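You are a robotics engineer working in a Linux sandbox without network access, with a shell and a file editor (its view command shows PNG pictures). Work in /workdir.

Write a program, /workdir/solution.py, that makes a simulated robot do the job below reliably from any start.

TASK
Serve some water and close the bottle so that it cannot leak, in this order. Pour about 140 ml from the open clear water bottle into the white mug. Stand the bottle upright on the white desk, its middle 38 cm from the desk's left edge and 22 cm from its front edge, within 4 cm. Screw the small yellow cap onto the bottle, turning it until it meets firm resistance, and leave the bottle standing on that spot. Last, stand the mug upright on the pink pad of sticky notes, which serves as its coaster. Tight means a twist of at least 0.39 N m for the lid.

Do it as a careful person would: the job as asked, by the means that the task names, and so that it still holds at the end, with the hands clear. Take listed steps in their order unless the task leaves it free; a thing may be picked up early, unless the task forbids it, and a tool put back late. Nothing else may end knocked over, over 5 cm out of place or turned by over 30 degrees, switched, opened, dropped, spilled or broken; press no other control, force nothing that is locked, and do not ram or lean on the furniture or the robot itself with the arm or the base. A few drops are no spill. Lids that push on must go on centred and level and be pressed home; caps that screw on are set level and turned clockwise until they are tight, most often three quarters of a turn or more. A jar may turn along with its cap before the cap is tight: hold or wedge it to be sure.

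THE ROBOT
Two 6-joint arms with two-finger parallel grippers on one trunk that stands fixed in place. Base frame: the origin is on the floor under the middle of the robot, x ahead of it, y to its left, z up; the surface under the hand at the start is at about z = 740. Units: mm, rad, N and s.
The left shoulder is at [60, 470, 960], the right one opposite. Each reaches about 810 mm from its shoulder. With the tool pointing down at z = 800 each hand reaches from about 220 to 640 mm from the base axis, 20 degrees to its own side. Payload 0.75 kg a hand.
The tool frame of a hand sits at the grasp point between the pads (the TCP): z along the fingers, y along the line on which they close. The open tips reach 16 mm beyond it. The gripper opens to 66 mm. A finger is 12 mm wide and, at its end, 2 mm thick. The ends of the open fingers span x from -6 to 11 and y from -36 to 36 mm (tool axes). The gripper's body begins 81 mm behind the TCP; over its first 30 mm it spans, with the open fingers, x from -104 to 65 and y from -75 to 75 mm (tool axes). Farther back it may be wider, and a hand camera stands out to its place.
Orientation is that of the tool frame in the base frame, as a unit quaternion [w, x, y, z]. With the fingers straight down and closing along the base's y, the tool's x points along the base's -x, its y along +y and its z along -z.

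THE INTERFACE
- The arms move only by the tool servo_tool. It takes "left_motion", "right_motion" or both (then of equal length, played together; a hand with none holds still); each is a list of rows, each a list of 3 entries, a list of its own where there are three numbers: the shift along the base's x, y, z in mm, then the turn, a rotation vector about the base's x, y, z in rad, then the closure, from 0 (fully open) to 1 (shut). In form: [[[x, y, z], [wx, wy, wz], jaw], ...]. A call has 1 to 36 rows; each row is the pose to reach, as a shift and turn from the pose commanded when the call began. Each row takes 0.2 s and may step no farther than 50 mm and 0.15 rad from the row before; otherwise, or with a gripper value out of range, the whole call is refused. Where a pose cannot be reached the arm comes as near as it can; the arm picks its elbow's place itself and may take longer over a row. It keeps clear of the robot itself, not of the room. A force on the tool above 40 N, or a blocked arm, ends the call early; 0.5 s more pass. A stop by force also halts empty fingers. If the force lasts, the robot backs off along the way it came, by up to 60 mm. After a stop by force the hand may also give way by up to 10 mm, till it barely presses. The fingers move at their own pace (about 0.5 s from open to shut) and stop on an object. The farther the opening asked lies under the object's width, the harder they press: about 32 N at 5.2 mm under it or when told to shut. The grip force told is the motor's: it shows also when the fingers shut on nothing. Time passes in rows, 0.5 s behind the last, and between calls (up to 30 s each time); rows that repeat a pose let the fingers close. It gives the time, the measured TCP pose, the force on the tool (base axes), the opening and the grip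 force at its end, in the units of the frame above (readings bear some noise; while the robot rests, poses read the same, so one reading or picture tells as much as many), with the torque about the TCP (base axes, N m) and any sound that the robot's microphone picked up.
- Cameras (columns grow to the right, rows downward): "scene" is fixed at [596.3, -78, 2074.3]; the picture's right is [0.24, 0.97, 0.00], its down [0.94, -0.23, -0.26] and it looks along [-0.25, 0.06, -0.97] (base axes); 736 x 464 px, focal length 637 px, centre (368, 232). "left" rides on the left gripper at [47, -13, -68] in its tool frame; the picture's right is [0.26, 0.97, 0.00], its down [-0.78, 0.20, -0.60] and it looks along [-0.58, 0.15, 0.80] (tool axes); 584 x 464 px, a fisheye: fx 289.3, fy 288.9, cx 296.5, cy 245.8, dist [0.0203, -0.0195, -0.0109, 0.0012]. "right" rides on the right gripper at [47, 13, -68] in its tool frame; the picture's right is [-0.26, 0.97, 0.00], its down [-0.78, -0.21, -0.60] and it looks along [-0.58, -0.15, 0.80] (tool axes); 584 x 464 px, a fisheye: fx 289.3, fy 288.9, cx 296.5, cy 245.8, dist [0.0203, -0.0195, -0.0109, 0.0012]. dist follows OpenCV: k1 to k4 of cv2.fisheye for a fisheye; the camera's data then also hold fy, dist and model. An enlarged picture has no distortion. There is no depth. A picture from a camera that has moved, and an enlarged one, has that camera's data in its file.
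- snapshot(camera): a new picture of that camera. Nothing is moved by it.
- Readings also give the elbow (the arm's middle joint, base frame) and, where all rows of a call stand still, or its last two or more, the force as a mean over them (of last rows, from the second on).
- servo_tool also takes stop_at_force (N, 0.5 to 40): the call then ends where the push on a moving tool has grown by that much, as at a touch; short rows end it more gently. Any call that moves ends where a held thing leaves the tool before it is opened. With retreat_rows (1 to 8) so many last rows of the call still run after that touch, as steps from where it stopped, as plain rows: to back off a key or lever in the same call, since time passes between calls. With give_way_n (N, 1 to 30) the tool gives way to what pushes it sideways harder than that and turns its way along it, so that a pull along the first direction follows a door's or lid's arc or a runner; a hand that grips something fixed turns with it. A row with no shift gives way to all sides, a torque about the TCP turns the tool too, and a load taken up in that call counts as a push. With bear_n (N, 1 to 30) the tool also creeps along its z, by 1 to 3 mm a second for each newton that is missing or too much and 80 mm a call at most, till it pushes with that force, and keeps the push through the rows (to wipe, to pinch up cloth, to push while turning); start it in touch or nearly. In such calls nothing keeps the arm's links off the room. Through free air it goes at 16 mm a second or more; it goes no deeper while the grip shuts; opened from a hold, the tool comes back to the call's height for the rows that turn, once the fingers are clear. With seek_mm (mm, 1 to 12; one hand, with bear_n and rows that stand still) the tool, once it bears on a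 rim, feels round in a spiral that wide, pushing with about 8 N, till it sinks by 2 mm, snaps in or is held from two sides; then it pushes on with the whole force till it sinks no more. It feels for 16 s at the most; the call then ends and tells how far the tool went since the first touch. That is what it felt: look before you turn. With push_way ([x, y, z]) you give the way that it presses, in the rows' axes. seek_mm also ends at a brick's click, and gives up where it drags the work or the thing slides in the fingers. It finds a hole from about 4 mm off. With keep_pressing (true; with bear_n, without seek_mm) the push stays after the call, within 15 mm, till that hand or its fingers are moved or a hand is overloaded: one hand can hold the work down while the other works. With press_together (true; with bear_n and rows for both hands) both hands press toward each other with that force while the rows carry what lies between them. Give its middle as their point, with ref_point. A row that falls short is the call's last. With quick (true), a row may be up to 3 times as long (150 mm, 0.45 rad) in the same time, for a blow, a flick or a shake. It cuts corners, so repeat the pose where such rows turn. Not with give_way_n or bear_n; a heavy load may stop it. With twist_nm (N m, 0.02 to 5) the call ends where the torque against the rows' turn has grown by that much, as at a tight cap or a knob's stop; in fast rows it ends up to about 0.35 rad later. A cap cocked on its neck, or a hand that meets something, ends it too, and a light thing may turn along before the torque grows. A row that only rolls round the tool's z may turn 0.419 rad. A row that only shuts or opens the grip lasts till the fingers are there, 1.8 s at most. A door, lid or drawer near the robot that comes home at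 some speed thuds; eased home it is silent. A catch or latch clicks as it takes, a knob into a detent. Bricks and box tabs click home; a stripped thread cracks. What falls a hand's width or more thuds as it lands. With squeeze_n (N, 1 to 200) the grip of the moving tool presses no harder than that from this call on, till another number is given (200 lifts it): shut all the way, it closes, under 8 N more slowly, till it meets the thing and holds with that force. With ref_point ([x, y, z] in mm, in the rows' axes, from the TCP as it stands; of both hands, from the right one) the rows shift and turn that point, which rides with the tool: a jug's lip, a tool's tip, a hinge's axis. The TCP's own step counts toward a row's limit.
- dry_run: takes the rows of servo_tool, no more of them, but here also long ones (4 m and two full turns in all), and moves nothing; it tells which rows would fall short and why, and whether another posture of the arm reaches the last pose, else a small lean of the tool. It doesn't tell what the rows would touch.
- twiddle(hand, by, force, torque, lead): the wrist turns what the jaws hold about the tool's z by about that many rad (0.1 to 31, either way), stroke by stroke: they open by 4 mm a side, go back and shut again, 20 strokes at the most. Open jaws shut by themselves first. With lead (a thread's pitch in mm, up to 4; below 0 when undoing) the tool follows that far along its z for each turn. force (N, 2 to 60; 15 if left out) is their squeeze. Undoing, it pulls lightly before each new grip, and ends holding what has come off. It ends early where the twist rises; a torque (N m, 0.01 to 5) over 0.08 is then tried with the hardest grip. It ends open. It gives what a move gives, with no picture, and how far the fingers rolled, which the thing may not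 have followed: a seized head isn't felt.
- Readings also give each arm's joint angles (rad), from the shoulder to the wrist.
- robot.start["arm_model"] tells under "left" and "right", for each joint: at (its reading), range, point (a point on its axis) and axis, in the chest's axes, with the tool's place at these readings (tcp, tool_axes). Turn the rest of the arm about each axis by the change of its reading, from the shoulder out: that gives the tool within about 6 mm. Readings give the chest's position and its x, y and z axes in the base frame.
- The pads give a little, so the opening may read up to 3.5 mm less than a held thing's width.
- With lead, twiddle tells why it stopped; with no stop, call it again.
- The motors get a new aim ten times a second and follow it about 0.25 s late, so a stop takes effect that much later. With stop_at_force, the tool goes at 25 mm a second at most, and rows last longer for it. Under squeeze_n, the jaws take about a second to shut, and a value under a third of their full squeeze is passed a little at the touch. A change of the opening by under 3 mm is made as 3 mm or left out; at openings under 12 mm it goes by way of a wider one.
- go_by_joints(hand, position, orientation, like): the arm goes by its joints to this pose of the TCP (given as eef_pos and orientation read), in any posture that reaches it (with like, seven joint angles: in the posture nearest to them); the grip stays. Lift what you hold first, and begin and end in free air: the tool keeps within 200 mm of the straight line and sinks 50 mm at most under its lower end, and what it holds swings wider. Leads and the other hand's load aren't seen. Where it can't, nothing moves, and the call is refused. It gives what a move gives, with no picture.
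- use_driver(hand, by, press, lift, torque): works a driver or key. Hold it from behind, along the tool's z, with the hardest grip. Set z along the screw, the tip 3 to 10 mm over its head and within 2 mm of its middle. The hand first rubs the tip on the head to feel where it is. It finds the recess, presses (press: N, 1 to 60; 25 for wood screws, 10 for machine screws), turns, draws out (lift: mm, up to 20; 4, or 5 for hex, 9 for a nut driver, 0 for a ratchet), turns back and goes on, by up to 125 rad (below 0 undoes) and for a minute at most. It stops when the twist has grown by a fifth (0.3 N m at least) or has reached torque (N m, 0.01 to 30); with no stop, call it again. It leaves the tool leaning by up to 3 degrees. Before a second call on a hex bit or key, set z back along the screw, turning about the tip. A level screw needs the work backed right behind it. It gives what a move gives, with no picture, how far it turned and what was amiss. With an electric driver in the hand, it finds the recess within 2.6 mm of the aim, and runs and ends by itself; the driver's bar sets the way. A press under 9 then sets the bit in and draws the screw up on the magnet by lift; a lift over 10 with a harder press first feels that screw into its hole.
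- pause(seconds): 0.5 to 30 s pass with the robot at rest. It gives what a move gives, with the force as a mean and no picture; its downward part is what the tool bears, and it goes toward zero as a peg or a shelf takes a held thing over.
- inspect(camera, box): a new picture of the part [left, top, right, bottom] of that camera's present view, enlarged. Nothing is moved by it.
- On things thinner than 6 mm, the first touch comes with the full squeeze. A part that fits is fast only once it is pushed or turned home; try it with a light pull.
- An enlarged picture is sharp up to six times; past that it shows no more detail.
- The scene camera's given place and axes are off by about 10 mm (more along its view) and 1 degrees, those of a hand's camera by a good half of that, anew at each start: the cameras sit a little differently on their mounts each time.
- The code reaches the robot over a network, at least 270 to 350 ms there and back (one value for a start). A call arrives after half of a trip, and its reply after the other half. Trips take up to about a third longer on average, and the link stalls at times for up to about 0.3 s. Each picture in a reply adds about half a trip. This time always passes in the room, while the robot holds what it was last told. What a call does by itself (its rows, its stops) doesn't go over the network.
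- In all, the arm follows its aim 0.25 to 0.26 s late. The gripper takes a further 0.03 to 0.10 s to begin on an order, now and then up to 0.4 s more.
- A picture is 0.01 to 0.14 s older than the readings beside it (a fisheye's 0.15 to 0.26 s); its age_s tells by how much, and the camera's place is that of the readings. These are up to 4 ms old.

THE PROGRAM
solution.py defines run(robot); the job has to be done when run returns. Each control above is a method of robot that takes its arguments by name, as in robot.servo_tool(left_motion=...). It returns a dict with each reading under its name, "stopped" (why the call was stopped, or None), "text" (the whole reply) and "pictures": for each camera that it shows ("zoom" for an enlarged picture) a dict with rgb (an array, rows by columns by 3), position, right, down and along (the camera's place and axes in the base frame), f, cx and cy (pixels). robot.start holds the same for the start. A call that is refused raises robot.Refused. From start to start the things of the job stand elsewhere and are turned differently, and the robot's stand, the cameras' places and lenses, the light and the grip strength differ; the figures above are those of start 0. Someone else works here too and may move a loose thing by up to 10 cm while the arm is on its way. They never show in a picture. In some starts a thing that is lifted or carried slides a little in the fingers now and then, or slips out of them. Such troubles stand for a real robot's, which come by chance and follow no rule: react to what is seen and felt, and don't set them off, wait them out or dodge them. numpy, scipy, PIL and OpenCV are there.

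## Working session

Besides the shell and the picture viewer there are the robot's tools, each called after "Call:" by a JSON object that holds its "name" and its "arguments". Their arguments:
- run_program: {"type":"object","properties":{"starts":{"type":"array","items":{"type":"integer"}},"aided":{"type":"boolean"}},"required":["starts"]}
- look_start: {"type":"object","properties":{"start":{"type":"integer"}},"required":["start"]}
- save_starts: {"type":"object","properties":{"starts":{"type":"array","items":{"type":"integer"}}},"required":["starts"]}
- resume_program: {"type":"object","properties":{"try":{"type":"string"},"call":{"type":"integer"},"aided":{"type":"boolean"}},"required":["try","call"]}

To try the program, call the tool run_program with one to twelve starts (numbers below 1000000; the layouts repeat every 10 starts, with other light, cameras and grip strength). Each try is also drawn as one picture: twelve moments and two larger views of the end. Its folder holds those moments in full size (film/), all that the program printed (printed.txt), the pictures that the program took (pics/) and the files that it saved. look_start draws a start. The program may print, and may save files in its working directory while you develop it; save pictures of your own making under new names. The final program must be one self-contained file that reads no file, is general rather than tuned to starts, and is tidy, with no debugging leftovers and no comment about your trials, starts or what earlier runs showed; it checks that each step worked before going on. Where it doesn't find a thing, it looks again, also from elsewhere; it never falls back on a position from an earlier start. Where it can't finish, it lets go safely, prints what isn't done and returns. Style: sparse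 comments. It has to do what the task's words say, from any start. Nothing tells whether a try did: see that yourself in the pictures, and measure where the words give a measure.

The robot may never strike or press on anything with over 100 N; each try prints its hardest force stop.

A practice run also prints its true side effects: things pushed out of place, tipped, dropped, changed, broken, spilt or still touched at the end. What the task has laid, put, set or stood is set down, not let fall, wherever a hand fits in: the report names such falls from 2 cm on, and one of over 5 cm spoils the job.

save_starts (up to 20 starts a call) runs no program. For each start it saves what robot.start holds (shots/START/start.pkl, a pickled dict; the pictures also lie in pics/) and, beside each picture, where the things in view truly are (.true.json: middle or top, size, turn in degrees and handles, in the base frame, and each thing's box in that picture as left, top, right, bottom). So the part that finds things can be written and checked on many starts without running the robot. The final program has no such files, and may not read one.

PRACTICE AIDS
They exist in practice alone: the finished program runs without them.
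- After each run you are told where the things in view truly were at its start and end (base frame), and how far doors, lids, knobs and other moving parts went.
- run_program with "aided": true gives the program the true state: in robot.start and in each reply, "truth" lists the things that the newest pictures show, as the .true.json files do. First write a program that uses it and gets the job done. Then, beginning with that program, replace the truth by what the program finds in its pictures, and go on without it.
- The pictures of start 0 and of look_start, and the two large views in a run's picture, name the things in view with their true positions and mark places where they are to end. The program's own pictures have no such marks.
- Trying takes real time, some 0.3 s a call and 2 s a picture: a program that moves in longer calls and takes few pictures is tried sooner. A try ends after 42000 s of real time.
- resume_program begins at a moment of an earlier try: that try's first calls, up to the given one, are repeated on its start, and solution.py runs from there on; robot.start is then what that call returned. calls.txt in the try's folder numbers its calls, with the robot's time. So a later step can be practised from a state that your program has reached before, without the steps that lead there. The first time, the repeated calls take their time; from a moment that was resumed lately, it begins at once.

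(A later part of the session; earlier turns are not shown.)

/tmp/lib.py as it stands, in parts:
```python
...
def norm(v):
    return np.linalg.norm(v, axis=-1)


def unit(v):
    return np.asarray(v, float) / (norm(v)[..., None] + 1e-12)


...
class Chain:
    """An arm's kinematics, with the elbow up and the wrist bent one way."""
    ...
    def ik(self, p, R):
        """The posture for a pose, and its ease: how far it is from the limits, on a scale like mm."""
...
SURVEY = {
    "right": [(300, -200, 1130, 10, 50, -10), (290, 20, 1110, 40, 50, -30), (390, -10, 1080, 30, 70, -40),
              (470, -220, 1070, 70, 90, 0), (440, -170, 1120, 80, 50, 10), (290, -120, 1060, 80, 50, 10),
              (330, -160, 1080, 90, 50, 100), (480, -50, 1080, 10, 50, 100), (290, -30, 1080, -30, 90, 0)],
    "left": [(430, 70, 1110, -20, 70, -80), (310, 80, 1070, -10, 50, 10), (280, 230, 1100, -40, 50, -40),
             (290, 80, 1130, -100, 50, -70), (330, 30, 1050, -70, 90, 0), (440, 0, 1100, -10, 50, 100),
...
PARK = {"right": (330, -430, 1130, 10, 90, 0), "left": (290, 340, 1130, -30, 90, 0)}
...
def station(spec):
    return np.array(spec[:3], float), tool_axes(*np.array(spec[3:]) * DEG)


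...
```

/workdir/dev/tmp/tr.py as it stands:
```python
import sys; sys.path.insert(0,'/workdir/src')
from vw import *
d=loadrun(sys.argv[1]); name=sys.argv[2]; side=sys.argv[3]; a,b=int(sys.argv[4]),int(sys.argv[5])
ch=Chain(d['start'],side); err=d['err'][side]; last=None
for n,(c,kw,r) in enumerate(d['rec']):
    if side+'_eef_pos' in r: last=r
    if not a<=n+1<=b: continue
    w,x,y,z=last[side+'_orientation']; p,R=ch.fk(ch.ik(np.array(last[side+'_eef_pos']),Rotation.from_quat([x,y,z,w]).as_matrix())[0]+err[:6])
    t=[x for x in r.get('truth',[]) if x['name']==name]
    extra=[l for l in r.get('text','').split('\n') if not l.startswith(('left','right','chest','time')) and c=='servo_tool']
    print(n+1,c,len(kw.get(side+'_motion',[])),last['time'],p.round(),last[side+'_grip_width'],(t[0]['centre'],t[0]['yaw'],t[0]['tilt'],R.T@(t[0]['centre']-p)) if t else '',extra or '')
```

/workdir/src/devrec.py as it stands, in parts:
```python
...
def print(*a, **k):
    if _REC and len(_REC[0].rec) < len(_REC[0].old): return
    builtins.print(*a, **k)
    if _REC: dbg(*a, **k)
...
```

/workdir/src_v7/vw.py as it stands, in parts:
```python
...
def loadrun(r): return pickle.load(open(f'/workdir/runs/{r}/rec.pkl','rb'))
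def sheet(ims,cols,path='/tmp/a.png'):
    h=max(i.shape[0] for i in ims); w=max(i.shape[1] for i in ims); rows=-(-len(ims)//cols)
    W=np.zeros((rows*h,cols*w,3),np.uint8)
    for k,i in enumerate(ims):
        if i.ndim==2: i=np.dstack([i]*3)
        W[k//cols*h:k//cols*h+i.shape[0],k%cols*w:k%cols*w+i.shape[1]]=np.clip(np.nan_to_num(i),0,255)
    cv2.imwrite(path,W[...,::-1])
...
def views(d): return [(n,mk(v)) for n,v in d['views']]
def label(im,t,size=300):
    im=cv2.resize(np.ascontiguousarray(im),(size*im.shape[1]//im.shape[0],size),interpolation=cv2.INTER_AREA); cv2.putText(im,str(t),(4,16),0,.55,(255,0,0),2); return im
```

View /workdir/runs/039_start207/film.png

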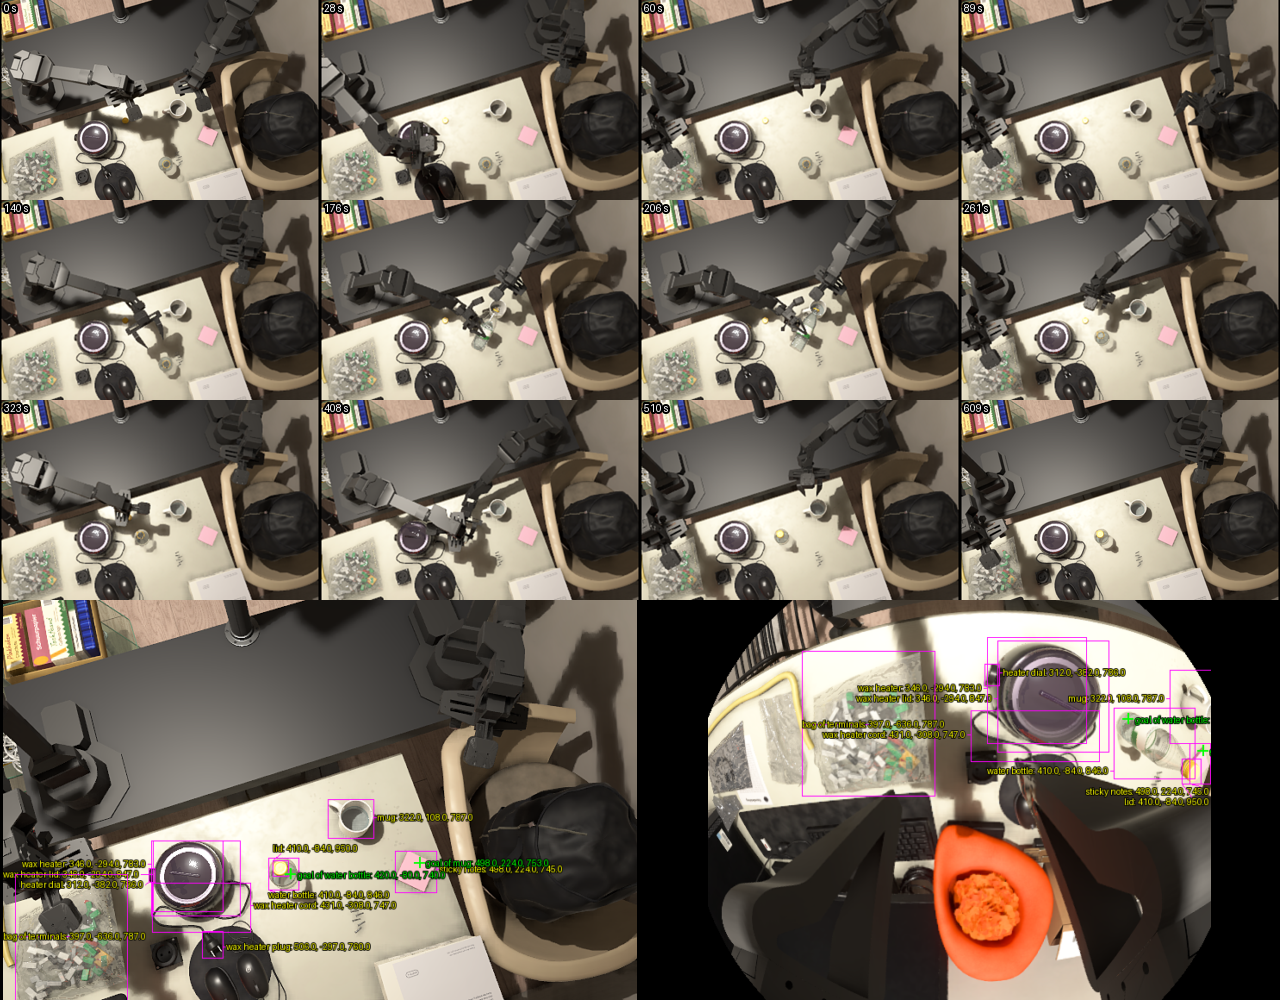

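```bash
cd /workdir; python3 /tmp/tr.py 039_start207 "mug" left 249 276 | cut -c1-330; cat src/vw.py; cat src/lib.sh
```

```text
249 servo_tool 6 523.6 [309. 149. 813.] 41.7 ([332.0, 101.0, 787.0], -97.0, 0, array([-13.79,  51.17,  26.05])) 
250 servo_tool 6 526.0 [309. 149. 812.] 4.2 ([335.0, 104.0, 788.0], -91.0, 1, array([-9.3 , 51.4 , 23.63])) 
251 servo_tool 4 527.7 [308. 150. 833.] 4.2 ([333.0, 106.0, 809.0], -92.0, 0, array([-9.06, 50.21, 23.63])) 
252 servo_tool 27 534.1 [573. 197. 871.] 4.2 ([556.0, 147.0, 846.0], -142.0, 0, array([-8.13, 52.74, 24.21])) 
253 inspect 0 534.1 [573. 197. 871.] 4.2 ([557.0, 147.0, 846.0], -142.0, 0, array([-7.15, 52.57, 24.21])) 
254 servo_tool 0 538.8 [573. 198. 871.] 4.2 ([557.0, 147.0, 846.0], -142.0, 0, array([-7.51, 52.75, 24.41])) 
255 snapshot 0 538.8 [573. 198. 871.] 4.2 ([557.0, 147.0, 846.0], -142.0, 0, array([-7.51, 52.75, 24.41])) 
256 servo_tool 0 544.9 [573. 198. 871.] 4.2 ([557.0, 147.0, 846.0], -142.0, 0, array([-7.51, 52.75, 24.41])) 
257 snapshot 0 544.9 [573. 198. 871.] 4.2 ([557.0, 147.0, 846.0], -142.0, 0, array([-7.51, 52.75, 24.41])) 
258 servo_tool 0 553.4 [573. 198. 871.] 4.2 ([557.0, 147.0, 846.0], -142.0, 0, array([-7.51, 52.75, 24.41])) 
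259 servo_tool 0 555.1 [573. 198. 871.] 4.2 ([557.0, 147.0, 846.0], -142.0, 0, array([-7.51, 52.75, 24.41])) 
260 snapshot 0 555.1 [573. 198. 871.] 4.2 ([557.0, 147.0, 846.0], -142.0, 0, array([-7.51, 52.75, 24.41])) 
261 servo_tool 0 560.6 [573. 197. 871.] 4.2 ([557.0, 147.0, 846.0], -142.0, 0, array([-7.53, 52.65, 24.41])) 
262 servo_tool 14 562.2 [570. 198. 868.] 4.2 ([553.0, 147.0, 843.0], -142.0, 1, array([-8.21, 52.93, 24.42])) ['stops so far: 1, the hardest at 40 N', 'stopped in row 4 (left hand): the force on the tool passed its limit at 40 N (the readings are from after the stop); the commanded pose is now the measured one']
263 go_by_joints 0 563.3 [571. 198. 867.] 4.2 ([554.0, 148.0, 843.0], -142.0, 1, array([-7.62, 52.22, 23.91])) 
264 servo_tool 25 565.0 [564. 202. 847.] 4.2 ([547.0, 151.0, 822.0], -142.0, 2, array([-7.73, 53.14, 24.76])) ['stops so far: 2, the hardest at 40 N', 'stopped in row 4 (left hand): the force on the tool passed its limit at 40 N (the readings are from after the stop); the commanded pose is now the measured one']
265 go_by_joints 0 566.1 [565. 202. 847.] 4.2 ([547.0, 152.0, 822.0], -142.0, 2, array([-8.13, 52.65, 24.68])) 
266 servo_tool 26 567.8 [562. 205. 842.] 4.2 ([545.0, 154.0, 818.0], -142.0, 3, array([-7.36, 53.15, 23.75])) ['stops so far: 3, the hardest at 40 N', 'stopped in row 4 (left hand): the force on the tool passed its limit at 40 N (the readings are from after the stop); the commanded pose is now the measured one']
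267 go_by_joints 0 568.9 [563. 204. 843.] 4.2 ([545.0, 154.0, 818.0], -142.0, 3, array([-7.9 , 53.01, 24.75])) 
268 servo_tool 26 570.6 [559. 206. 835.] 4.2 ([542.0, 157.0, 810.0], -142.0, 3, array([-7.35, 52.3 , 24.35])) ['stops so far: 4, the hardest at 40 N', 'stopped in row 4 (left hand): the force on the tool passed its limit at 40 N (the readings are from after the stop); the commanded pose is now the measured one']
269 go_by_joints 0 571.7 [559. 206. 835.] 4.2 ([542.0, 157.0, 810.0], -142.0, 3, array([-7.19, 52.23, 24.57])) 
270 servo_tool 27 573.4 [554. 210. 824.] 4.2 ([536.0, 160.0, 799.0], -142.0, 4, array([-7.38, 52.83, 24.22])) ['stops so far: 5, the hardest at 40 N', 'stopped in row 4 (left hand): the force on the tool passed its limit at 40 N (the readings are from after the stop); the commanded pose is now the measured one']
271 go_by_joints 0 574.5 [554. 210. 824.] 4.2 ([536.0, 160.0, 799.0], -142.0, 4, array([-7.48, 52.85, 24.23])) 
272 servo_tool 27 576.2 [551. 212. 823.] 4.2 ([533.0, 162.0, 798.0], -142.0, 4, array([-7.8 , 53.11, 24.54])) ['stops so far: 6, the hardest at 40 N', 'stopped in row 4 (left hand): the force on the tool passed its limit at 40 N (the readings are from after the stop); the commanded pose is now the measured one']
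273 go_by_joints 0 577.2 [551. 212. 823.] 4.2 ([533.0, 162.0, 798.0], -142.0, 4, array([-7.71, 53.09, 24.43])) 
274 servo_tool 27 583.6 [339. 158. 860.] 3.9 ([322.0, 108.0, 835.0], -140.0, 0, array([-7.7 , 51.82, 25.1 ])) ['stops so far: 6, the hardest at 40 N']
275 servo_tool 4 585.3 [338. 158. 840.] 3.9 ([321.0, 108.0, 815.0], -140.0, 0, array([-7.52, 52.35, 24.53])) ['stops so far: 6, the hardest at 40 N']
276 servo_tool 3 586.8 [339. 157. 830.] 3.9 ([322.0, 108.0, 806.0], -140.0, 0, array([-7.65, 51.31, 23.83])) ['stops so far: 6, the hardest at 40 N']
import sys,pickle,json,time; sys.path[:0]=['/tmp','/workdir','/workdir/src']
from lib import *
np.set_printoptions(precision=2, suppress=True, linewidth=190)
def mk(d):
    v=View.__new__(View); v.__dict__.update(d)
    if 'jpg' in d: v.rgb=cv2.imdecode(d['jpg'],1); v.hidden=np.unpackbits(d['packed'])[:v.rgb[...,0].size].reshape(v.rgb.shape[:2])>0
    elif 'hidden' not in d: v.hidden=np.zeros(v.rgb.shape[:2],bool)
    return v
def loadrun(r): return pickle.load(open(f'/workdir/runs/{r}/rec.pkl','rb'))
def sheet(ims,cols,path='/tmp/a.png'):
    h=max(i.shape[0] for i in ims); w=max(i.shape[1] for i in ims); rows=-(-len(ims)//cols)
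    W=np.zeros((rows*h,cols*w,3),np.uint8)
    for k,i in enumerate(ims):
        if i.ndim==2: i=np.dstack([i]*3)
        W[k//cols*h:k//cols*h+i.shape[0],k%cols*w:k%cols*w+i.shape[1]]=np.clip(np.nan_to_num(i),0,255)
    cv2.imwrite(path,W[...,::-1])
def rgbat(v,P): return np.dstack([v.sample(v.rgb[...,c],P) for c in range(3)])
LAY={0:((574,-49),(449,32),-179,(283,219),(300,-140)),1:((468,-136),(394,56),-170,(305,196),(300,-140)),2:((581,-142),(377,-33),159,(398,156),(300,-190)),3:((596,-137),(352,38),-109,(448,153),(300,-190)),4:((606,-20),(399,115),-126,(330,268),(300,-90)),5:((582,-73),(377,25),-11,(416,201),(300,-140)),6:((503,-165),(302,-39),166,(337,152),(300,-190)),7:((561,-19),(334,120),-97,(498,224),(300,-140)),8:((611,-23),(349,129),-1,(452,261),(350,-90)),9:((624,-82),(537,151),31,(367,155),(350,-140))}
def lay(s):
    b,m,h,p,c=LAY[s%10]; return dict(ring=np.r_[b,938.4],rim=np.r_[m,833.45],handle=h*DEG,pad=np.r_[p,750.],cap=np.r_[c,746.5])
def truth(d,n,names=('water bottle','mug','lid','sticky notes')):
    for k in range(n,-1,-1):
        t=d['rec'][k][2].get('truth')
        if t: return {x['name']:(x['centre'],x.get('yaw'),x.get('tilt')) for x in t if x['name'] in names}
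def views(d): return [(n,mk(v)) for n,v in d['views']]
def label(im,t,size=300):
    im=cv2.resize(np.ascontiguousarray(im),(size*im.shape[1]//im.shape[0],size),interpolation=cv2.INTER_AREA); cv2.putText(im,str(t),(4,16),0,.55,(255,0,0),2); return im
cd /workdir/src; cat a_geo.py b_arm.py c_cal.py d_see.py e_job.py > /tmp/lib.py; printf '\ndef dbg(*a, **k):\n    print(*a, **k)\n' >> /tmp/lib.py
```

```bash
cd /workdir; cat > /tmp/r1.py <<'E'
import sys; sys.path.insert(0,'/workdir/src')
from vw import *
d=loadrun('039_start207')
for n,(c,kw,r) in enumerate(d['rec']):
    if 250<=n+1<=275 and 'left_contact_force' in r:
        print(n+1,c,r['left_contact_force'],r['left_torque'],np.degrees(r['left_joint angles']).round(0),r['left_elbow'])
        if n+1 in(262,264,272,274): print(np.array([np.r_[a,b] for a,b,_ in kw['left_motion']][:7]))
print(np.degrees(d['start']['arm_model']['left']['range']))
print(d['rec'][261][2]['text'])
print([ (x['name'],x.get('centre'),x.get('size')) for x in d['rec'][259][2]['truth']])
V=[label(v.rgb,n,400) for n,v in views(d) if 252<=n<=262]
sheet(V,2)
E
python3 /tmp/r1.py
```

```text
250 servo_tool [-2.5, 3.0, 3.5] [-0.26, -0.08, 0.02] [ 52.  25.   0. 106.   1.  49. -87.] [170.0, 326.9, 1206.8]
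251 servo_tool [-0.1, 0.6, -16.1] [-0.14, -0.1, 0.03] [ 52.  22.   0. 105.   1.  53. -87.] [163.0, 336.0, 1215.0]
252 servo_tool [-34.4, 18.2, -7.1] [0.13, -0.36, 0.03] [  28.   56.    0.   36.    0.   88. -161.] [309.1, 337.0, 1078.0]
254 servo_tool [-32.6, 15.9, -6.6] [0.08, -0.34, 0.04] [  28.   56.    0.   35.    0.   88. -161.] [309.0, 336.9, 1077.3]
256 servo_tool [-33.2, 18.5, -6.6] [0.14, -0.39, 0.04] [  28.   56.    0.   35.    0.   88. -161.] [309.0, 336.9, 1077.3]
258 servo_tool [-33.5, 17.8, -6.6] [0.13, -0.33, 0.01] [  28.   56.    0.   35.    0.   88. -161.] [309.0, 336.9, 1077.3]
259 servo_tool [-33.5, 17.4, -6.3] [0.1, -0.37, 0.04] [  28.   56.    0.   35.    0.   88. -161.] [309.0, 336.9, 1077.3]
261 servo_tool [-32.9, 17.7, -6.3] [0.12, -0.39, 0.05] [  28.   56.    0.   35.    0.   88. -161.] [309.0, 336.9, 1077.3]
262 servo_tool [-33.5, 17.1, -6.2] [0.06, -0.34, 0.04] [  28.   56.    0.   37.    1.   88. -161.] [307.9, 336.8, 1080.1]
[[  0.2    0.97  18.18  -0.01  -0.02   0.  ]
 [  0.61   1.13  21.41  -0.02  -0.03   0.  ]
 [ -9.36  -5.36  20.85  -0.02  -0.03   0.01]
 [-17.38  -8.23  20.31  -0.02  -0.03   0.01]
 [-25.39 -11.1   19.78  -0.03  -0.03   0.01]
 [-33.41 -13.97  19.28  -0.03  -0.03   0.01]
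 [-41.42 -16.84  18.78  -0.03  -0.03   0.01]]
263 go_by_joints [-34.3, 16.9, -7.2] [0.04, -0.38, 0.04] [  28.   56.    0.   37.    1.   88. -161.] [309.0, 337.0, 1079.1]
264 servo_tool [-27.7, 15.0, -6.2] [-0.04, -0.23, 0.05] [  28.   56.    0.   41.    1.   85. -161.] [308.0, 337.0, 1079.8]
[[  1.2    1.07   7.42  -0.01  -0.01  -0.  ]
 [  1.77   1.19  11.86  -0.02  -0.03  -0.  ]
 [-10.77  -4.23  10.87  -0.02  -0.02   0.  ]
 [-21.36  -6.05   9.91  -0.02  -0.02   0.  ]
 [-31.95  -7.87   8.97  -0.02  -0.02   0.  ]
 [-42.53  -9.69   8.06  -0.02  -0.02   0.  ]
 [-53.14 -11.5    7.45  -0.02  -0.02   0.  ]]
265 go_by_joints [-28.2, 15.1, -5.1] [0.02, -0.16, 0.04] [  28.   56.    0.   41.    1.   85. -161.] [307.9, 338.0, 1080.1]
266 servo_tool [-29.3, 15.2, -5.4] [0.01, -0.31, 0.03] [  28.   55.    0.   43.    1.   85. -161.] [308.0, 338.0, 1081.2]
267 go_by_joints [-15.1, 7.7, -3.6] [0.1, -0.05, 0.04] [  28.   55.    0.   42.    1.   85. -161.] [308.0, 338.0, 1081.2]
268 servo_tool [-28.6, 15.1, -5.5] [0.1, -0.37, -0.01] [  28.   55.    0.   44.    0.   83. -161.] [308.0, 338.9, 1082.1]
269 go_by_joints [-29.3, 14.6, -6.2] [0.06, -0.39, 0.01] [  28.   55.    0.   44.    0.   83. -161.] [308.0, 338.9, 1082.1]
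270 servo_tool [-25.0, 12.6, -4.4] [0.08, -0.29, 0.06] [  28.   55.    0.   47.    1.   82. -161.] [308.0, 338.8, 1083.1]
271 go_by_joints [-26.5, 13.5, -5.1] [0.1, -0.2, 0.02] [  28.   55.    0.   47.    1.   82. -161.] [308.0, 338.8, 1083.1]
272 servo_tool [-30.2, 16.4, -3.1] [0.06, -0.41, 0.03] [  28.   54.    0.   49.    1.   81. -162.] [305.9, 340.0, 1087.0]
[[  1.37   0.42   7.6   -0.01  -0.01   0.  ]
 [  1.73   0.68  25.49  -0.02  -0.04   0.  ]
 [  1.57   0.74  40.13  -0.04  -0.06   0.  ]
 [  1.43   0.79  54.77  -0.05  -0.08   0.01]
 [-10.33  -5.03  53.91  -0.05  -0.08   0.  ]
 [-20.22  -7.37  53.07  -0.05  -0.08   0.  ]
 [-30.12  -9.7   52.26  -0.05  -0.08   0.  ]]
273 go_by_joints [-30.2, 15.6, -3.4] [0.12, -0.39, 0.02] [  28.   54.    0.   49.    1.   81. -162.] [305.9, 340.0, 1087.0]
274 servo_tool [14.4, -15.2, -8.9] [0.36, 0.05, -0.11] [  48.   22.    0.  100.    1.   59. -142.] [172.0, 344.9, 1216.0]
[[  1.15   0.43   7.41  -0.01  -0.01   0.  ]
 [  1.49   0.69  25.53  -0.02  -0.04   0.  ]
 [  1.33   0.75  40.44  -0.04  -0.06   0.  ]
 [  1.18   0.81  55.34  -0.05  -0.08   0.01]
 [-10.45  -5.1   54.51  -0.05  -0.08   0.  ]
 [-20.22  -7.53  53.69  -0.05  -0.08   0.  ]
 [-29.99  -9.97  52.9   -0.05  -0.08   0.  ]]
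275 servo_tool [1.6, -0.8, 3.2] [0.36, 0.28, 0.02] [  48.   24.    0.  101.    1.   56. -142.] [178.0, 339.1, 1210.1]
[[-175.  175.]
 [-104.   70.]
 [   0.    0.]
 [   2.  178.]
 [-175.  175.]
 [-105.  126.]
 [-175.  175.]]
time: 562.2
left_eef_pos: [570.1, 194.1, 866.0]
left_orientation: [0.003, 0.997, -0.081, -0.005]
left_contact_force: [-33.5, 17.1, -6.2]
left_torque: [0.06, -0.34, 0.04]
left_grip_width: 4.2
left_grip_force: 30.0
left_joint angles: [0.492, 0.974, 0.0, 0.644, 0.01, 1.531, -2.813]
left_elbow: [307.9, 336.8, 1080.1]
right_eef_pos: [326.8, -430.1, 1129.2]
right_orientation: [-0.01, -0.05, 0.999, 0.012]
right_contact_force: [1.1, 1.1, 2.0]
right_torque: [-0.14, 0.33, -0.08]
right_grip_width: 48.7
right_grip_force: 0.0
right_joint angles: [0.131, -0.262, 0.0, 1.618, 0.026, 1.803, 0.035]
right_elbow: [39.9, -472.9, 1265.0]
left joints allow a turn about the tool's z of: [0.175, -5.76]
chest position: [0.2, -0.0, 960.1]
chest axes: [[1.0, 0.0, -0.0001], [0.0, 1.0, 0.0], [0.0001, 0.0, 1.0]]
stops so far: 1, the hardest at 40 N
stopped in row 4 (left hand): the force on the tool passed its limit at 40 N (the readings are from after the stop); the commanded pose is now the measured one
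[('water bottle', [410.0, -84.0, 846.0], [64.0, 64.0, 213.0]), ('mug', [557.0, 147.0, 846.0], [116.0, 78.0, 95.0]), ('white desk top', None, [1640.0, 720.0]), ('sticky notes', [498.0, 224.0, 745.0], [76.0, 76.0, 10.0]), ('screw', [553.0, 60.0, 742.0], [20.0, 7.0, 6.0]), ('screw', [575.0, 57.0, 742.0], [20.0, 7.0, 6.0]), ('fixing kit box', [727.0, 167.0, 762.0], [170.0, 60.0, 36.0]), ('screw', [528.0, 55.0, 742.0], [20.0, 7.0, 6.0]), ('screw', [563.0, 48.0, 742.0], [20.0, 7.0, 6.0]), ('screw', [542.0, 51.0, 742.0], [20.0, 7.0, 6.0]), ('screw', [587.0, 45.0, 742.0], [20.0, 7.0, 6.0]), ('lid', [410.0, -84.0, 950.0], [32.0, 32.0, 13.0]), ('letter', [828.0, 188.0, 829.0], None), ('fuse box cover', [832.0, 163.0, 815.0], [232.0, 314.0, 26.0]), ('empty fuse box', [832.0, 163.0, 771.0], [232.0, 314.0, 62.0]), ('lacquer tin lid', [825.0, -19.0, 888.0], [91.0, 91.0, 6.0])]
```

```bash
cd /workdir; cat > /tmp/r2.py <<'E'
import sys,glob; sys.path.insert(0,'/workdir/src')
from vw import *
rows=[]; stops=[]
for f in sorted(glob.glob('/workdir/runs/0[23]*/rec.pkl')):
    name=f.split('/')[3]
    try: d=loadrun(name)
    except Exception: continue
    for side in('left','right'):
        ch=Chain(d['start'],side)
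        for n,(c,kw,r) in enumerate(d['rec']):
            if c!='servo_tool' or side+'_motion' not in kw: continue
            w,x,y,z=r[side+'_orientation']; R=Rotation.from_quat([x,y,z,w]).as_matrix()
            wr=np.array(r[side+'_eef_pos'])-R[:,2]*ch.HAND-ch.shoulder
            F=np.array(r[side+'_contact_force']); g=r[side+'_grip_width']
            load='mug' if .6<g<13 else 'bottle' if (44<g<63 and r[side+'_grip_force']>8 and side=='right') else 'hold' if r[side+'_grip_force']>8 else 'none'
            rows.append((side,load,norm(wr),norm(F),name,n+1))
            if r['stopped'] and 'limit' in r['stopped']: stops.append((name,n+1,side,load,round(norm(wr)),round(F@unit(wr)),round(norm(F))))
for load in('none','hold','bottle','mug'):
    print(load)
    for lo,hi in zip([0,400,500,530,550,560,570,580,585,590,595],[400,500,530,550,560,570,580,585,590,595,620]):
        s=[r for r in rows if r[1]==load and lo<=r[2]<hi]
        if s:
            F=np.array([r[3] for r in s]); print('  ',lo,hi,len(s),np.percentile(F,[50,90,100]).round(),sorted({int(r[4].split('start')[1].split('_')[0])%10 for r in s}),{r[0] for r in s})
print(stops)
E
python3 /tmp/r2.py
```

```text
none
   0 400 280 [10. 17. 18.] [0, 1, 2, 3, 4, 5, 6, 7, 8, 9] {'right', 'left'}
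   400 500 1155 [14. 18. 22.] [0, 1, 2, 3, 4, 5, 6, 7, 8, 9] {'right', 'left'}
   500 530 404 [15. 21. 26.] [0, 1, 2, 3, 4, 5, 6, 7, 8, 9] {'left', 'right'}
   530 550 198 [ 9. 22. 27.] [0, 1, 2, 3, 4, 5, 6, 7, 8, 9] {'right', 'left'}
   550 560 46 [16. 26. 29.] [0, 1, 2, 3, 4, 5, 6, 7, 8, 9] {'left', 'right'}
   560 570 140 [26. 29. 30.] [0, 1, 2, 3, 4, 5, 6, 7, 8, 9] {'right', 'left'}
   570 580 110 [27. 31. 33.] [0, 1, 2, 3, 4, 5, 6, 7, 8, 9] {'right', 'left'}
   580 585 7 [28. 33. 34.] [4, 5, 7, 8] {'left', 'right'}
   585 590 57 [31. 35. 36.] [0, 1, 2, 4, 5, 6, 7, 8, 9] {'left', 'right'}
   590 595 188 [32. 35. 40.] [0, 1, 2, 3, 4, 5, 6, 7, 8, 9] {'right', 'left'}
   595 620 1 [35. 35. 35.] [7] {'right'}
hold
   0 400 105 [ 8. 16. 34.] [2, 3, 5, 6, 7] {'right'}
   400 500 230 [10. 17. 34.] [0, 1, 2, 3, 4, 5, 6, 7, 8, 9] {'left', 'right'}
   500 530 156 [14. 23. 28.] [0, 1, 2, 3, 4, 5, 6, 7, 8, 9] {'right', 'left'}
   530 550 203 [15. 24. 30.] [0, 1, 2, 3, 4, 5, 6, 7, 8, 9] {'right', 'left'}
   550 560 120 [23. 27. 30.] [0, 1, 4, 5, 7, 8, 9] {'left', 'right'}
   560 570 154 [24. 30. 33.] [0, 1, 4, 5, 6, 7, 8, 9] {'right', 'left'}
   570 580 60 [23. 31. 39.] [0, 1, 4, 5, 7, 8, 9] {'right', 'left'}
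   580 585 11 [30. 32. 34.] [4, 7, 9] {'right'}
   585 590 25 [31. 34. 35.] [4, 7, 8, 9] {'right'}
   590 595 4 [19. 23. 24.] [8, 9] {'right'}
bottle
   0 400 405 [13. 18. 22.] [0, 1, 2, 3, 5, 6] {'right'}
   400 500 820 [15. 21. 25.] [0, 1, 2, 3, 4, 5, 6, 7, 8, 9] {'right'}
   500 530 88 [19. 26. 27.] [5, 7, 9] {'right'}
   530 550 12 [22. 28. 29.] [4, 7, 8] {'right'}
mug
   0 400 111 [ 5. 19. 32.] [0, 1, 4, 6, 7, 9] {'left'}
   400 500 126 [ 8. 22. 25.] [0, 1, 2, 3, 5, 6, 7, 8, 9] {'left'}
   500 530 114 [ 8. 15. 28.] [0, 1, 2, 3, 4, 5, 6, 7, 9] {'left'}
   530 550 44 [11. 23. 27.] [0, 1, 2, 3, 6, 7, 9] {'left'}
   560 570 2 [23. 31. 33.] [5, 7] {'left', 'right'}
   570 580 3 [28. 33. 35.] [7] {'left', 'right'}
   580 585 2 [33. 33. 33.] [7] {'left'}
   585 590 1 [32. 32. 32.] [7] {'left'}
   590 595 2 [39. 39. 40.] [7] {'left'}
[('029_start35', 173, 'left', 'hold', 571, -1, 2), ('029_start35', 175, 'left', 'hold', 570, 1, 1), ('029_start35', 313, 'left', 'hold', 573, -7, 7), ('029_start35', 315, 'left', 'hold', 573, 9, 9), ('029_start35', 317, 'left', 'hold', 573, 7, 7), ('029_start35', 319, 'left', 'hold', 572, -1, 2), ('029_start35', 462, 'left', 'hold', 574, 8, 9), ('029_start35', 464, 'left', 'hold', 574, 8, 9), ('029_start35', 466, 'left', 'hold', 572, 0, 1), ('029_start35', 468, 'left', 'hold', 574, 8, 8), ('029_start37', 59, 'right', 'hold', 411, -1, 1), ('032_start39', 195, 'right', 'hold', 588, -30, 30), ('038_start207', 418, 'right', 'hold', 276, -3, 4), ('039_start207', 262, 'left', 'mug', 591, -38, 38), ('039_start207', 264, 'left', 'mug', 586, -32, 32), ('039_start207', 266, 'left', 'mug', 584, -33, 33), ('039_start207', 268, 'left', 'mug', 581, -33, 33), ('039_start207', 270, 'left', 'mug', 577, -28, 28), ('039_start207', 272, 'left', 'mug', 574, -34, 35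)]
```

```bash
cd /workdir; awk -F'[][]' '$2>=180 && $2<=215' runs/032_start39/dbg.txt | cut -c1-210; cat runs/032_start39/printed.txt | cut -c1-200; for s in 240 214; do echo == $s; grep "standing the mug" -A22 runs/039_start$s/dbg.txt | grep -v lowered | cut -c1-160; done; echo; grep -B3 -A6 "no room" runs/039_start235/dbg.txt | cut -c1-160
```

```text
[0] == finding the things 0.0
[42] calibration 0.6932449105490438 6484
[42] bottle [625.34 -85.49 940.66] 0.49
[42] mug [540.37 147.95 837.34] 0.61
[42] cap [ 352.2  -142.    748.85] 0.8
[42] handle 0.20699178 30
[42] pad [370.   152.   751.31] goal [472.65 -82.35 741.31]
[42] == pouring 90.7
[44] look left mug [539.66 149.27 837.34] [-0.71  1.32  0.  ] 0.79 False
[46] look left mug [539.83 148.64 837.34] [ 0.17 -0.62  0.  ] 0.68 False
[54] took mug 4.7 [ 1.7  0.3 -1.7] -40.0 -0.9659258262890683
[57] lowered 43 [ 0.37  0.5  42.4 ] [ 0.01  0.02 -0.13] [3.4, -5.4, 3.3]
[58] lowered 34 [ 1.5   0.85 33.55] [ 0.03 -0.14  0.12] [3.7, -5.2, 2.0]
[59] lowered 25 [ 2.19  0.44 25.23] [ 0.07 -0.17  0.22] [3.9, -4.8, 3.9]
[60] lowered 16 [ 2.12  1.05 16.12] [ 0.13 -0.22  0.25] [3.2, -6.0, 3.4]
[61] lowered 7 [2.1  1.94 8.29] [ 0.15 -0.26  0.59] [3.8, -5.0, 2.7]
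[62] lowered -2 [1.94 1.31 0.84] [ 0.21 -0.07  0.43] [1.0, -2.5, 5.5]
[63] lowered -11 [ 3.54 -1.41  0.03] [-0.61 -0.73  0.41] [0.3, -2.1, 12.5]
[67] look left mug [457.03  91.53 836.31] [-3.47  0.07  0.  ] 0.59 False
[70] look right bottle [640.6  -82.19 936.82] [15.27  3.3  -3.84] 0.75 True
[72] look right bottle [628.38 -83.71 940.66] [3.17 1.02 0.  ] 0.59 True
[79] took bottle 55.4 [0.35 0.62 0.16] 14.221490024590501 -0.3420201433256686
[83] slide [-2.49 -1.37  0.24] 0.7
[85] look left mug [458.36  90.2  836.31] [ 1.33 -1.34  0.  ] 0.98 False
[86] gauge [458.52  89.8  836.31] 0.98 13.5 0.002 191.1
[90]   ring [0.   0.   5.76] 0.46 0.43 [   0.      0.   -118.48]
[90] gauge [458.92  90.44 836.31] 0.83 19.0 0.003 197.4
[90] tilt 49.4 0.0 [ 1.34 -0.65  3.1 ]
[92] gauge [458.96  90.44 836.31] 0.83 43.5 0.002 199.0
[92] tilt 53.8 0.0 [ 1.43 -0.62  3.16]
[94] gauge [458.76  90.2  836.31] 0.84 54.5 0.001 200.5
[94] tilt 57.9 0.0 [ 1.02 -0.17  3.1 ]
[96] gauge [458.92  90.2  836.31] 0.85 22.0 0.002 202.0
[96] tilt 61.7 0.0 [2.46 0.52 7.33]
[98] gauge [458.92  90.04 836.31] 0.88 72.0 0.002 203.7
[98] tilt 65.3 0.0 [ 0.48 -1.96  2.35]
[100] gauge [458.76  90.2  836.31] 0.89 42.5 0.002 205.2
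[100] tilt 68.6 0.0 [ 0.93 -2.23  2.31]
[102] gauge [458.92  90.36 836.31] 0.88 23.0 0.002 206.9
[102] tilt 71.8 0.0 [ 1.83 -0.89  3.29]
[104] gauge [458.92  90.2  836.31] 0.88 13.5 0.002 208.5
[104] tilt 74.3 0.0 [ 1.5  -0.13  3.61]
[106] gauge [458.92  90.04 836.31] 0.89 35.0 0.002 210.0
[106] tilt 76.3 0.0 [1.36 0.33 3.95]
[108]   ring [-1.24  0.   -5.44] 0.54 0.37 [  -0.      0.   -120.58]
[108] gauge [459.    90.36 836.31] 0.91 16.5 0.002 211.5
[108] tilt 77.9 0.0 [ 1.93 -0.44  4.18]
[110]   ring [-0.4   0.   -3.44] 0.55 0.42 [   0.74    0.   -119.06]
[110] gauge [458.92  90.04 836.31] 0.91 71.0 0.002 213.0
[110] tilt 79.4 0.0 [0.8  0.77 3.75]
[112]   ring [-0.16 -0.   -1.32] 0.56 0.45 [   0.98    0.   -117.87]
[112] gauge [458.76  90.44 836.31] 0.91 76.0 0.003 214.7
[112] tilt 80.7 0.0 [0.84 0.66 3.32]
[114]   ring [-0.4 -0.  -3.6] 0.54 0.47 [   1.08    0.   -117.34]
[114] gauge [459.12  90.2  836.31] 0.91 17.5 0.003 216.2
[114] tilt 81.9 0.0 [0.41 1.12 3.06]
[116]   ring [-0.16  0.   -0.56] 0.53 0.49 [   1.32    0.   -115.77]
[116] gauge [458.92  90.2  836.31] 0.91 28.5 0.002 218.0
[116] tilt 82.9 0.0 [0.89 0.64 2.47]
[118]   ring [ 0.16 -0.    0.  ] 0.53 0.51 [   1.42    0.   -115.5 ]
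[118] gauge [458.92  90.2  836.31] 0.91 16.0 0.002 219.5
[118] tilt 83.9 0.0 [0.78 1.22 2.96]
[120]   ring [ 0.4  -0.   -0.16] 0.53 0.53 [   1.32    0.   -115.5 ]
[120] gauge [459.12  90.2  836.31] 0.91 15.0 0.003 221.1
[120] tilt 84.9 0.0 [0.75 1.39 3.41]
[122]   ring [-0.24  0.    0.6 ] 0.52 0.54 [   1.08    0.   -115.41]
[122] gauge [458.96  90.36 836.31] 0.92 32.5 0.002 222.6
[122] tilt 85.9 0.0 [1.01 1.61 3.71]
[124]   ring [-0.    0.   -0.76] 0.51 0.56 [   1.22    0.   -115.76]
[124] gauge [459.08  90.2  836.31] 0.91 21.0 0.002 224.2
[124] tilt 86.9 0.0 [2.15 1.03 4.04]
[126]   ring [0.24 0.   0.92] 0.51 0.58 [   1.22    0.   -115.28]
[126] gauge [459.    90.2  836.31] 0.91 17.0 0.002 225.7
[126] tilt 87.9 0.0 [1.18 0.92 4.35]
[128]   ring [-0.16  0.   -0.32] 0.51 0.59 [   1.08    0.   -115.9 ]
[128] gauge [458.6   90.36 836.31] 0.91 29.0 0.002 227.2
[128] tilt 88.9 0.0 [ 1.23 -0.06  4.76]
[130]   ring [ 0.16  0.   -0.24] 0.51 0.62 [   1.18    0.   -115.68]
[130] gauge [458.96  90.2  836.31] 0.93 86.5 0.017 228.8
[130] tilt 89.9 5.85 [-0.02  1.04  3.68]
[132]   ring [-0.16 -0.    0.6 ] 0.51 0.63 [   1.08    0.   -115.51]
[132] gauge [458.6   90.36 836.31] 0.96 81.5 0.028 230.4
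[132] tilt 90.9 25.349999999999998 [-0.37 -0.15  1.52]
[134]   ring [0.24 0.   0.  ] 0.51 0.64 [   1.18    0.   -115.93]
[134] gauge [458.96  90.2  836.31] 0.93 78.5 0.052 231.9
[134] tilt 91.9 37.05 [ 1.47 -2.63  1.52]
[136]   ring [ 0.24 -0.   -0.32] 0.51 0.67 [   1.03    0.   -115.93]
[136] gauge [458.92  90.36 836.31] 0.97 72.5 0.059 233.6
[136] tilt 92.9 60.449999999999996 [-0.49 -1.13  0.26]
[138]   ring [-0.4  0.  -0. ] 0.51 0.68 [   0.89    0.   -115.7 ]
[138] gauge [458.76  90.36 836.31] 0.98 68.5 0.05 235.2
[138] tilt 93.9 76.05 [-0.02 -1.96 -1.28]
[140]   ring [ 0.   -0.   -0.76] 0.52 0.69 [   1.13    0.   -115.7 ]
[140] gauge [458.76  90.36 836.31] 0.95 64.5 0.041 236.7
[140] tilt 94.9 91.64999999999999 [-0.14 -0.16  2.28]
[142]   ring [-0.16 -0.    0.6 ] 0.51 0.68 [   1.13    0.   -115.17]
[142] gauge [459.12  90.2  836.31] 0.95 60.0 0.041 238.4
[142] tilt 95.5 109.2 [-0.3  -0.78  4.01]
[144]   ring [ 0.    0.   -0.16] 0.51 0.69 [   1.22    0.   -115.59]
[144] gauge [459.12  90.04 836.31] 0.94 58.0 0.04 240.0
[144] tilt 96.0 117.0 [ 0.04 -1.9   5.1 ]
[146]   ring [0.   0.   0.76] 0.51 0.68 [   1.22    0.   -115.48]
[146] gauge [459.12  90.04 836.31] 0.91 55.5 0.013 241.7
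[146] tilt 96.3 117.0 [ 1.24 -1.83  8.49]
[148]   ring [0.24 0.   0.4 ] 0.5 0.68 [   1.22    0.   -116.01]
[148] gauge [459.12  89.96 836.31] 0.92 53.0 0.063 243.2
[148] tilt 96.6 136.5 [ 1.17 -1.48  7.69]
[151]   ring [-0.24  0.   -0.4 ] 0.53 0.46 [   1.08    0.   -116.29]
[151] gauge [459.    89.96 836.31] 0.9 52.5 0.075 247.9
The mug holds about 138 ml.
[152] == standing the bottle 252.4
[155] lowered 52 [ 0.57 -0.2  53.32] [ 0.16 -0.22  0.05] [-5.4, -11.2, 5.2]
[156] lowered 43 [ 0.75  0.01 45.56] [ 0.23 -0.2  -0.04] [-7.3, -13.9, 5.6]
[157] lowered 34 [ 0.62 -0.46 37.38] [ 0.23 -0.34 -0.03] [-6.0, -13.0, 6.5]
[158] lowered 25 [ 0.8   0.14 27.92] [ 0.21 -0.17 -0.19] [-6.7, -13.2, 7.3]
[159] lowered 16 [ 0.46  0.06 18.43] [ 0.31 -0.29 -0.11] [-5.8, -12.7, 6.8]
[160] lowered 7 [ 0.13 -0.84  9.96] [ 0.25 -0.11 -0.02] [-6.0, -12.8, 6.7]
[161] lowered -2 [ 0.2  -0.33 -0.01] [ 0.25 -0.09 -0.02] [-6.4, -12.7, 7.2]
[162] lowered -11 [ 1.97  1.21 -2.65] [ 0.34 -1.22 -0.07] [-7.9, -13.7, 12.2]
[166] look right bottle [458.19 -95.94 943.21] [2.88 2.05 2.  ] 0.64 True
[166] == closing the bottle 277.9
[168] look right cap [ 353.46 -139.6   748.85] [1.26 2.4  0.  ] 0.88 False
[170] look right cap [ 353.47 -139.26  748.85] [0.01 0.34 0.  ] 0.9 False
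[176] took cap 30.4 [-0.3  -0.99  0.08] -31.696758475100292 -0.9848077530122084
[180] look left bottle [458.07 -99.65 940.97] [ 2.46 -4.04 -0.24] 0.73 True
[182] look left bottle [459.51 -99.74 939.05] [ 4.98 -2.64 -2.16] 0.63 True
[185] took bottle 56.2 [-1.62 -0.09  0.42] -40.02954660335101 -0.13917310096006547
[188] align [-0.36  1.6   0.52] 0.88 [3.24 0.92 0.  ] 0.39
[190] pressed [ 1.54  1.11 -0.34] [12.2, 9.6, 16.9]
[192] turn 60 0.05 None [0.62 0.19 0.76] [-0.02, -0.04, 0.1] 55.4
[193] turn 120 0.05 None [ 0.98 -0.85  0.77] [-0.14, -0.21, 0.08] 55.4
[194] turn 135 0.08 None [ 1.13 -1.27  0.68] [-0.09, -0.24, 0.06] 55.4
[200] turn 149 -0.04 stopped in row 5 (right hand): the torque grew by the amount asked; the commanded pose is now the measured one [-0.12 -0.78 -0.22] [0.08, 0.03, 0.07] 55.4
[201] turn 153 0.12 None [ 1.34  0.75 -0.19] [-0.2, -0.04, 0.05] 55.4
[202] turn 213 0.06 None [ 0.18  1.14 -0.32] [0.01, -0.02, -0.02] 55.4
[203] turn 254 -0.35 stopped in row 12 (right hand): the torque grew by the amount asked; the commanded pose is now the measured one [-0.1   1.37 -0.41] [-0.15, -0.37, 0.43] 55.4
[204] turn 258 0.47 None [-1.07  1.19 -0.04] [-0.28, -0.08, -0.26] 55.4
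[205] turn 262 0.34 None [-1.74  2.3   0.54] [-0.08, 0.13, -0.32] 55.0
[206] turn 266 0.43 None [-2.71  3.52  0.85] [-0.03, 0.14, -0.39] 54.6
[207] turn 270 0.47 None [-2.09  3.23  1.15] [-0.17, 0.09, -0.44] 54.2
[208] turn 274 0.55 None [-2.37  3.23  1.45] [0.0, 0.27, -0.56] 53.8
[208] == letting go of the bottle 378.5
[224] find bottle [457.39 -93.65 940.67] 0.6978202760219574
[225] == standing the mug on the pad 418.1
[227] look left mug [457.13  90.9  836.31] [-1.23  0.7   0.  ] 0.54 False
[229] look left mug [457.11  91.68 836.31] [-0.02  0.78  0.  ] 0.56 False
[232] took mug 5.9 [-1.18  0.3  -0.05] -20.0 -0.9659258262890683
[235] pad [370.   152.   751.31] [370.   152.   751.31]
[237] lowered 45 [-0.46  0.76 41.73] [0.4  0.21 0.36] [3.4, -2.6, 3.2]
[238] lowered 36 [-0.2  -0.2  34.13] [0.47 0.15 0.48] [3.3, -3.7, 3.1]
[239] lowered 27 [-0.93 -0.24 25.21] [0.06 0.34 0.13] [2.7, -2.4, 2.2]
[240] lowered 18 [-0.69 -0.44 15.88] [0.15 0.28 0.43] [3.5, -3.1, 2.8]
[241] lowered 9 [-1.48 -0.51  6.67] [0.29 0.28 0.39] [1.9, -3.1, 2.7]
[242] lowered 0 [-2.24 -0.88  1.88] [0.16 0.06 0.49] [2.1, -4.2, 8.3]
[243] lowered -9 [ 0.02 -2.88 -0.04] [-0.66 -0.52  0.34] [-1.2, -1.9, 19.3]
[247] look left mug [362.19 148.55 846.31] [-2.2   2.11  0.  ] 0.48 False
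[248] == clearing the hands 456.1
[258] find bottle [457.33 -93.55 940.67] 0.716338445742925
Done.
== 240
[206] == standing the mug on the pad 410.3
[206] FAKE pad [-44.68   7.2    0.  ]
[206] FAKE mug [14.52 68.67  0.  ]
[208] look left mug [470.    81.15 836.43] [ 11.5  -18.14   0.  ] -0.01 False
[214] find mug [443.    30.45 837.25] 0.655710058958352
[214] handle 1.0540956 180
[216] look left mug [444.03  31.36 837.25] [1.03 0.91 0.  ] 0.64 False
[218] look left mug [443.93  31.7  837.25] [-0.1   0.34  0.  ] 0.7 False
[223] took mug 7.3 [0.48 1.01 1.52] -80.0 -0.8660254037844382
[226] pad None [235.32 221.2  750.75]
[244] Trouble while standing the mug on the pad: the pad wasn't found again
[244] == standing the mug on the pad 505.0
[265] look left mug [450.35  33.42 837.25] [7.66 2.01 0.  ] 0.83 False
[267] look left mug [449.95  33.9  837.25] [-0.4   0.48  0.  ] 0.57 False
[274] took mug 5.2 [-0.1  -2.18 -2.03] -40.0 -0.9659258262890683
[288] look left mug [287.02 221.83 845.75] [-0.68  3.72  0.  ] 0.46 False
[289] == clearing the hands 601.1
[299] find bottle [413.72 -82.72 940.31] 0.8433032934782936
[300] Done.
== 214
[214] == standing the mug on the pad 428.2
[214] FAKE pad [64.42 26.14  0.  ]
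[214] FAKE mug [30.67 64.81  0.  ]
[216] look left mug [426.94 157.98 835.62] [ -7.14 -19.26   0.  ] 0.05 False
[222] find mug [401.83 112.9  836.58] 0.6132074219871866
[222] handle 0.264009 235
[224] look left mug [403.48 113.64 836.58] [1.65 0.74 0.  ] 0.85 False
[226] look left mug [404.07 113.73 836.58] [0.59 0.09 0.  ] 0.51 False
[231] took mug 3.9 [-0.5   0.16 -3.36] -50.0 -1.0
[234] pad None [398.42 290.14 749.52]
[252] Trouble while standing the mug on the pad: the pad wasn't found again
[252] == standing the mug on the pad 519.7
[275] look left mug [404.91 115.27 836.58] [1.52 2.25 0.  ] 0.84 False
[277] look left mug [404.88 115.42 836.58] [-0.03  0.16  0.  ] 0.53 False
[280] took mug 5.1 [-1.16 -0.34  0.08] -50.0 -1.0
[294] look left mug [340.99 273.12 844.52] [0.04 3.56 0.  ] 0.44 False
[295] == clearing the hands 609.4
[305] find bottle [406.49 -45.59 938.52] 0.8304417928059896
[306] Done.

[144] look right bottle [417.51 -82.6  935.88] [ 2.48  3.38 -0.9 ] 0.96 True
[144] == closing the bottle 248.7
[144] FAKE cap [-45.44 -73.02  -0.  ]
[144] Trouble while closing the bottle: there is no room to take the cap
[144] == closing the bottle 248.7
[148] Trouble while closing the bottle: there is no room to take the cap
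[148] == closing the bottle 258.2
[154] find bottle [417.01 -81.6  935.11] 0.4165114064253014
[161] find cap [ 299.98 -137.58  745.53] 0.6936817367871603
[168] find mug [376.84  24.9  833.01] 0.6271900812392925
[168] handle 0.6360976 350
[171] look right cap [ 299.23 -137.34  745.53] [-0.75  0.23  0.  ] 0.88 Falseawk: fatal: cannot open file `runs/032_start39/dbg.txt' for reading: No such file or directory
```

```bash
cd /workdir; cat >> /tmp/r2.py <<'E'
import collections
C=collections.defaultdict(list)
for r in rows:
    if r[2]>583 and int(r[4][:3])>=32: C[(r[0],r[1],r[5] if r[5]<45 else 'L%d'%(int(r[4].split('start')[1])%10))].append((round(r[2]),round(r[3])))
for k,v in sorted(C.items(),key=str): print(k,len(v),max(v),max(x[1] for x in v))
E
python3 /tmp/r2.py | grep "^('"
```

```text
('left', 'mug', 'L7') 4 (592, 40) 40
('left', 'none', 'L0') 1 (592, 23) 23
('left', 'none', 'L2') 1 (592, 7) 7
('left', 'none', 'L3') 1 (592, 32) 32
('left', 'none', 'L5') 2 (593, 19) 37
('left', 'none', 'L6') 1 (591, 28) 28
('left', 'none', 'L7') 3 (592, 16) 35
('left', 'none', 'L9') 1 (589, 33) 33
('left', 'none', 24) 26 (593, 32) 33
('left', 'none', 32) 26 (594, 30) 36
('left', 'none', 34) 26 (593, 38) 40
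('right', 'hold', 'L4') 9 (589, 4) 31
('right', 'hold', 'L8') 12 (590, 24) 34
('right', 'hold', 'L9') 9 (590, 21) 35
('right', 'none', 'L0') 10 (592, 32) 32
('right', 'none', 'L1') 4 (591, 33) 34
('right', 'none', 'L2') 6 (592, 30) 34
('right', 'none', 'L3') 2 (591, 29) 29
('right', 'none', 'L4') 17 (592, 32) 33
('right', 'none', 'L5') 8 (591, 35) 36
('right', 'none', 'L6') 5 (592, 15) 35
('right', 'none', 'L7') 13 (593, 33) 35
('right', 'none', 'L8') 13 (593, 33) 34
('right', 'none', 'L9') 15 (593, 36) 36
('right', 'none', 21) 26 (592, 35) 35
('right', 'none', 9) 26 (592, 36) 36
```

```bash
cd /workdir; cat > /tmp/r3.py <<'E'
import sys; sys.path.insert(0,'/workdir/src')
from vw import *
d=loadrun('039_start207')
for side in SURVEY:
    ch=Chain(d['start'],side)
    for s in SURVEY[side]+[PARK[side]]:
        p,R=station(s); w=p-R[:,2]*ch.HAND-ch.shoulder; q,e=ch.ik(p,R)
        print(side,s,round(norm(w)),round(float(e)),np.degrees(q).round(), (p-unit(w)*max(norm(w)-570,0)).round() if norm(w)>575 else '')
E
python3 /tmp/r3.py
```

```text
right (300, -200, 1130, 10, 50, -10) 423 103 [ 65. -16. 103. -34.  71.  50.] 
right (290, 20, 1110, 40, 50, -30) 525 75 [ 72.  14.  71. -23.  62.   7.] 
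right (390, -10, 1080, 30, 70, -40) 591 9 [ 58.  35.  37.  -9.  91. -14.] [ 380.  -25. 1069.]
right (470, -220, 1070, 70, 90, 0) 571 28 [ 31.  27.  50.   0. 103. -39.] 
right (440, -170, 1120, 80, 50, 10) 506 94 [ 26.   8.  78.  33.  72. -48.] 
right (290, -120, 1060, 80, 50, 10) 396 75 [ 47.  -9. 109.  28.  48. -36.] 
right (330, -160, 1080, 90, 50, 100) 425 106 [ 34.  -6. 102.  36.  64.  33.] 
right (480, -50, 1080, 10, 50, 100) 565 35 [ 54.  29.  54. -28.  69. 147.] 
right (290, -30, 1080, -30, 90, 0) 591 9 [ 62.  33.  37.  -0. 110.  92.] [ 282.  -45. 1069.]
right (330, -430, 1130, 10, 90, 0) 460 41 [  8. -15.  93.   0. 102.  -2.] 
left (430, 70, 1110, -20, 70, -80) 591 9 [ 51.  31.  37. -10.  95. 109.] [ 419.   83. 1098.]
left (310, 80, 1070, -10, 50, 10) 469 111 [ 71.   6.  90. -38.  68.  61.] 
left (280, 230, 1100, -40, 50, -40) 354 82 [ 52. -31. 120. -10.  52.  56.] 
left (290, 80, 1130, -100, 50, -70) 487 103 [46.  1. 84. 33. 72. 12.] 
left (330, 30, 1050, -70, 90, 0) 592 8 [ 58.  37.  36.   0. 107. -12.] [ 320.   46. 1039.]
left (440, 0, 1100, -10, 50, 100) 592 8 [ 60.  37.  36. -30.  81. -52.] [ 431.   17. 1089.]
left (430, 210, 1070, -80, 50, 60) 456 85 [  21.    3.   94.   37.   65. -129.] 
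left (300, 150, 1070, -60, 50, 50) 379 64 [ 50. -16. 114.  10.  43. -65.] 
left (470, 230, 1100, -70, 50, -30) 484 111 [ 18.   5.  85.  33.  67. -29.] 
left (290, 340, 1130, -30, 90, 0) 454 41 [ 29. -17.  94.   0. 103.  -1.] 
```

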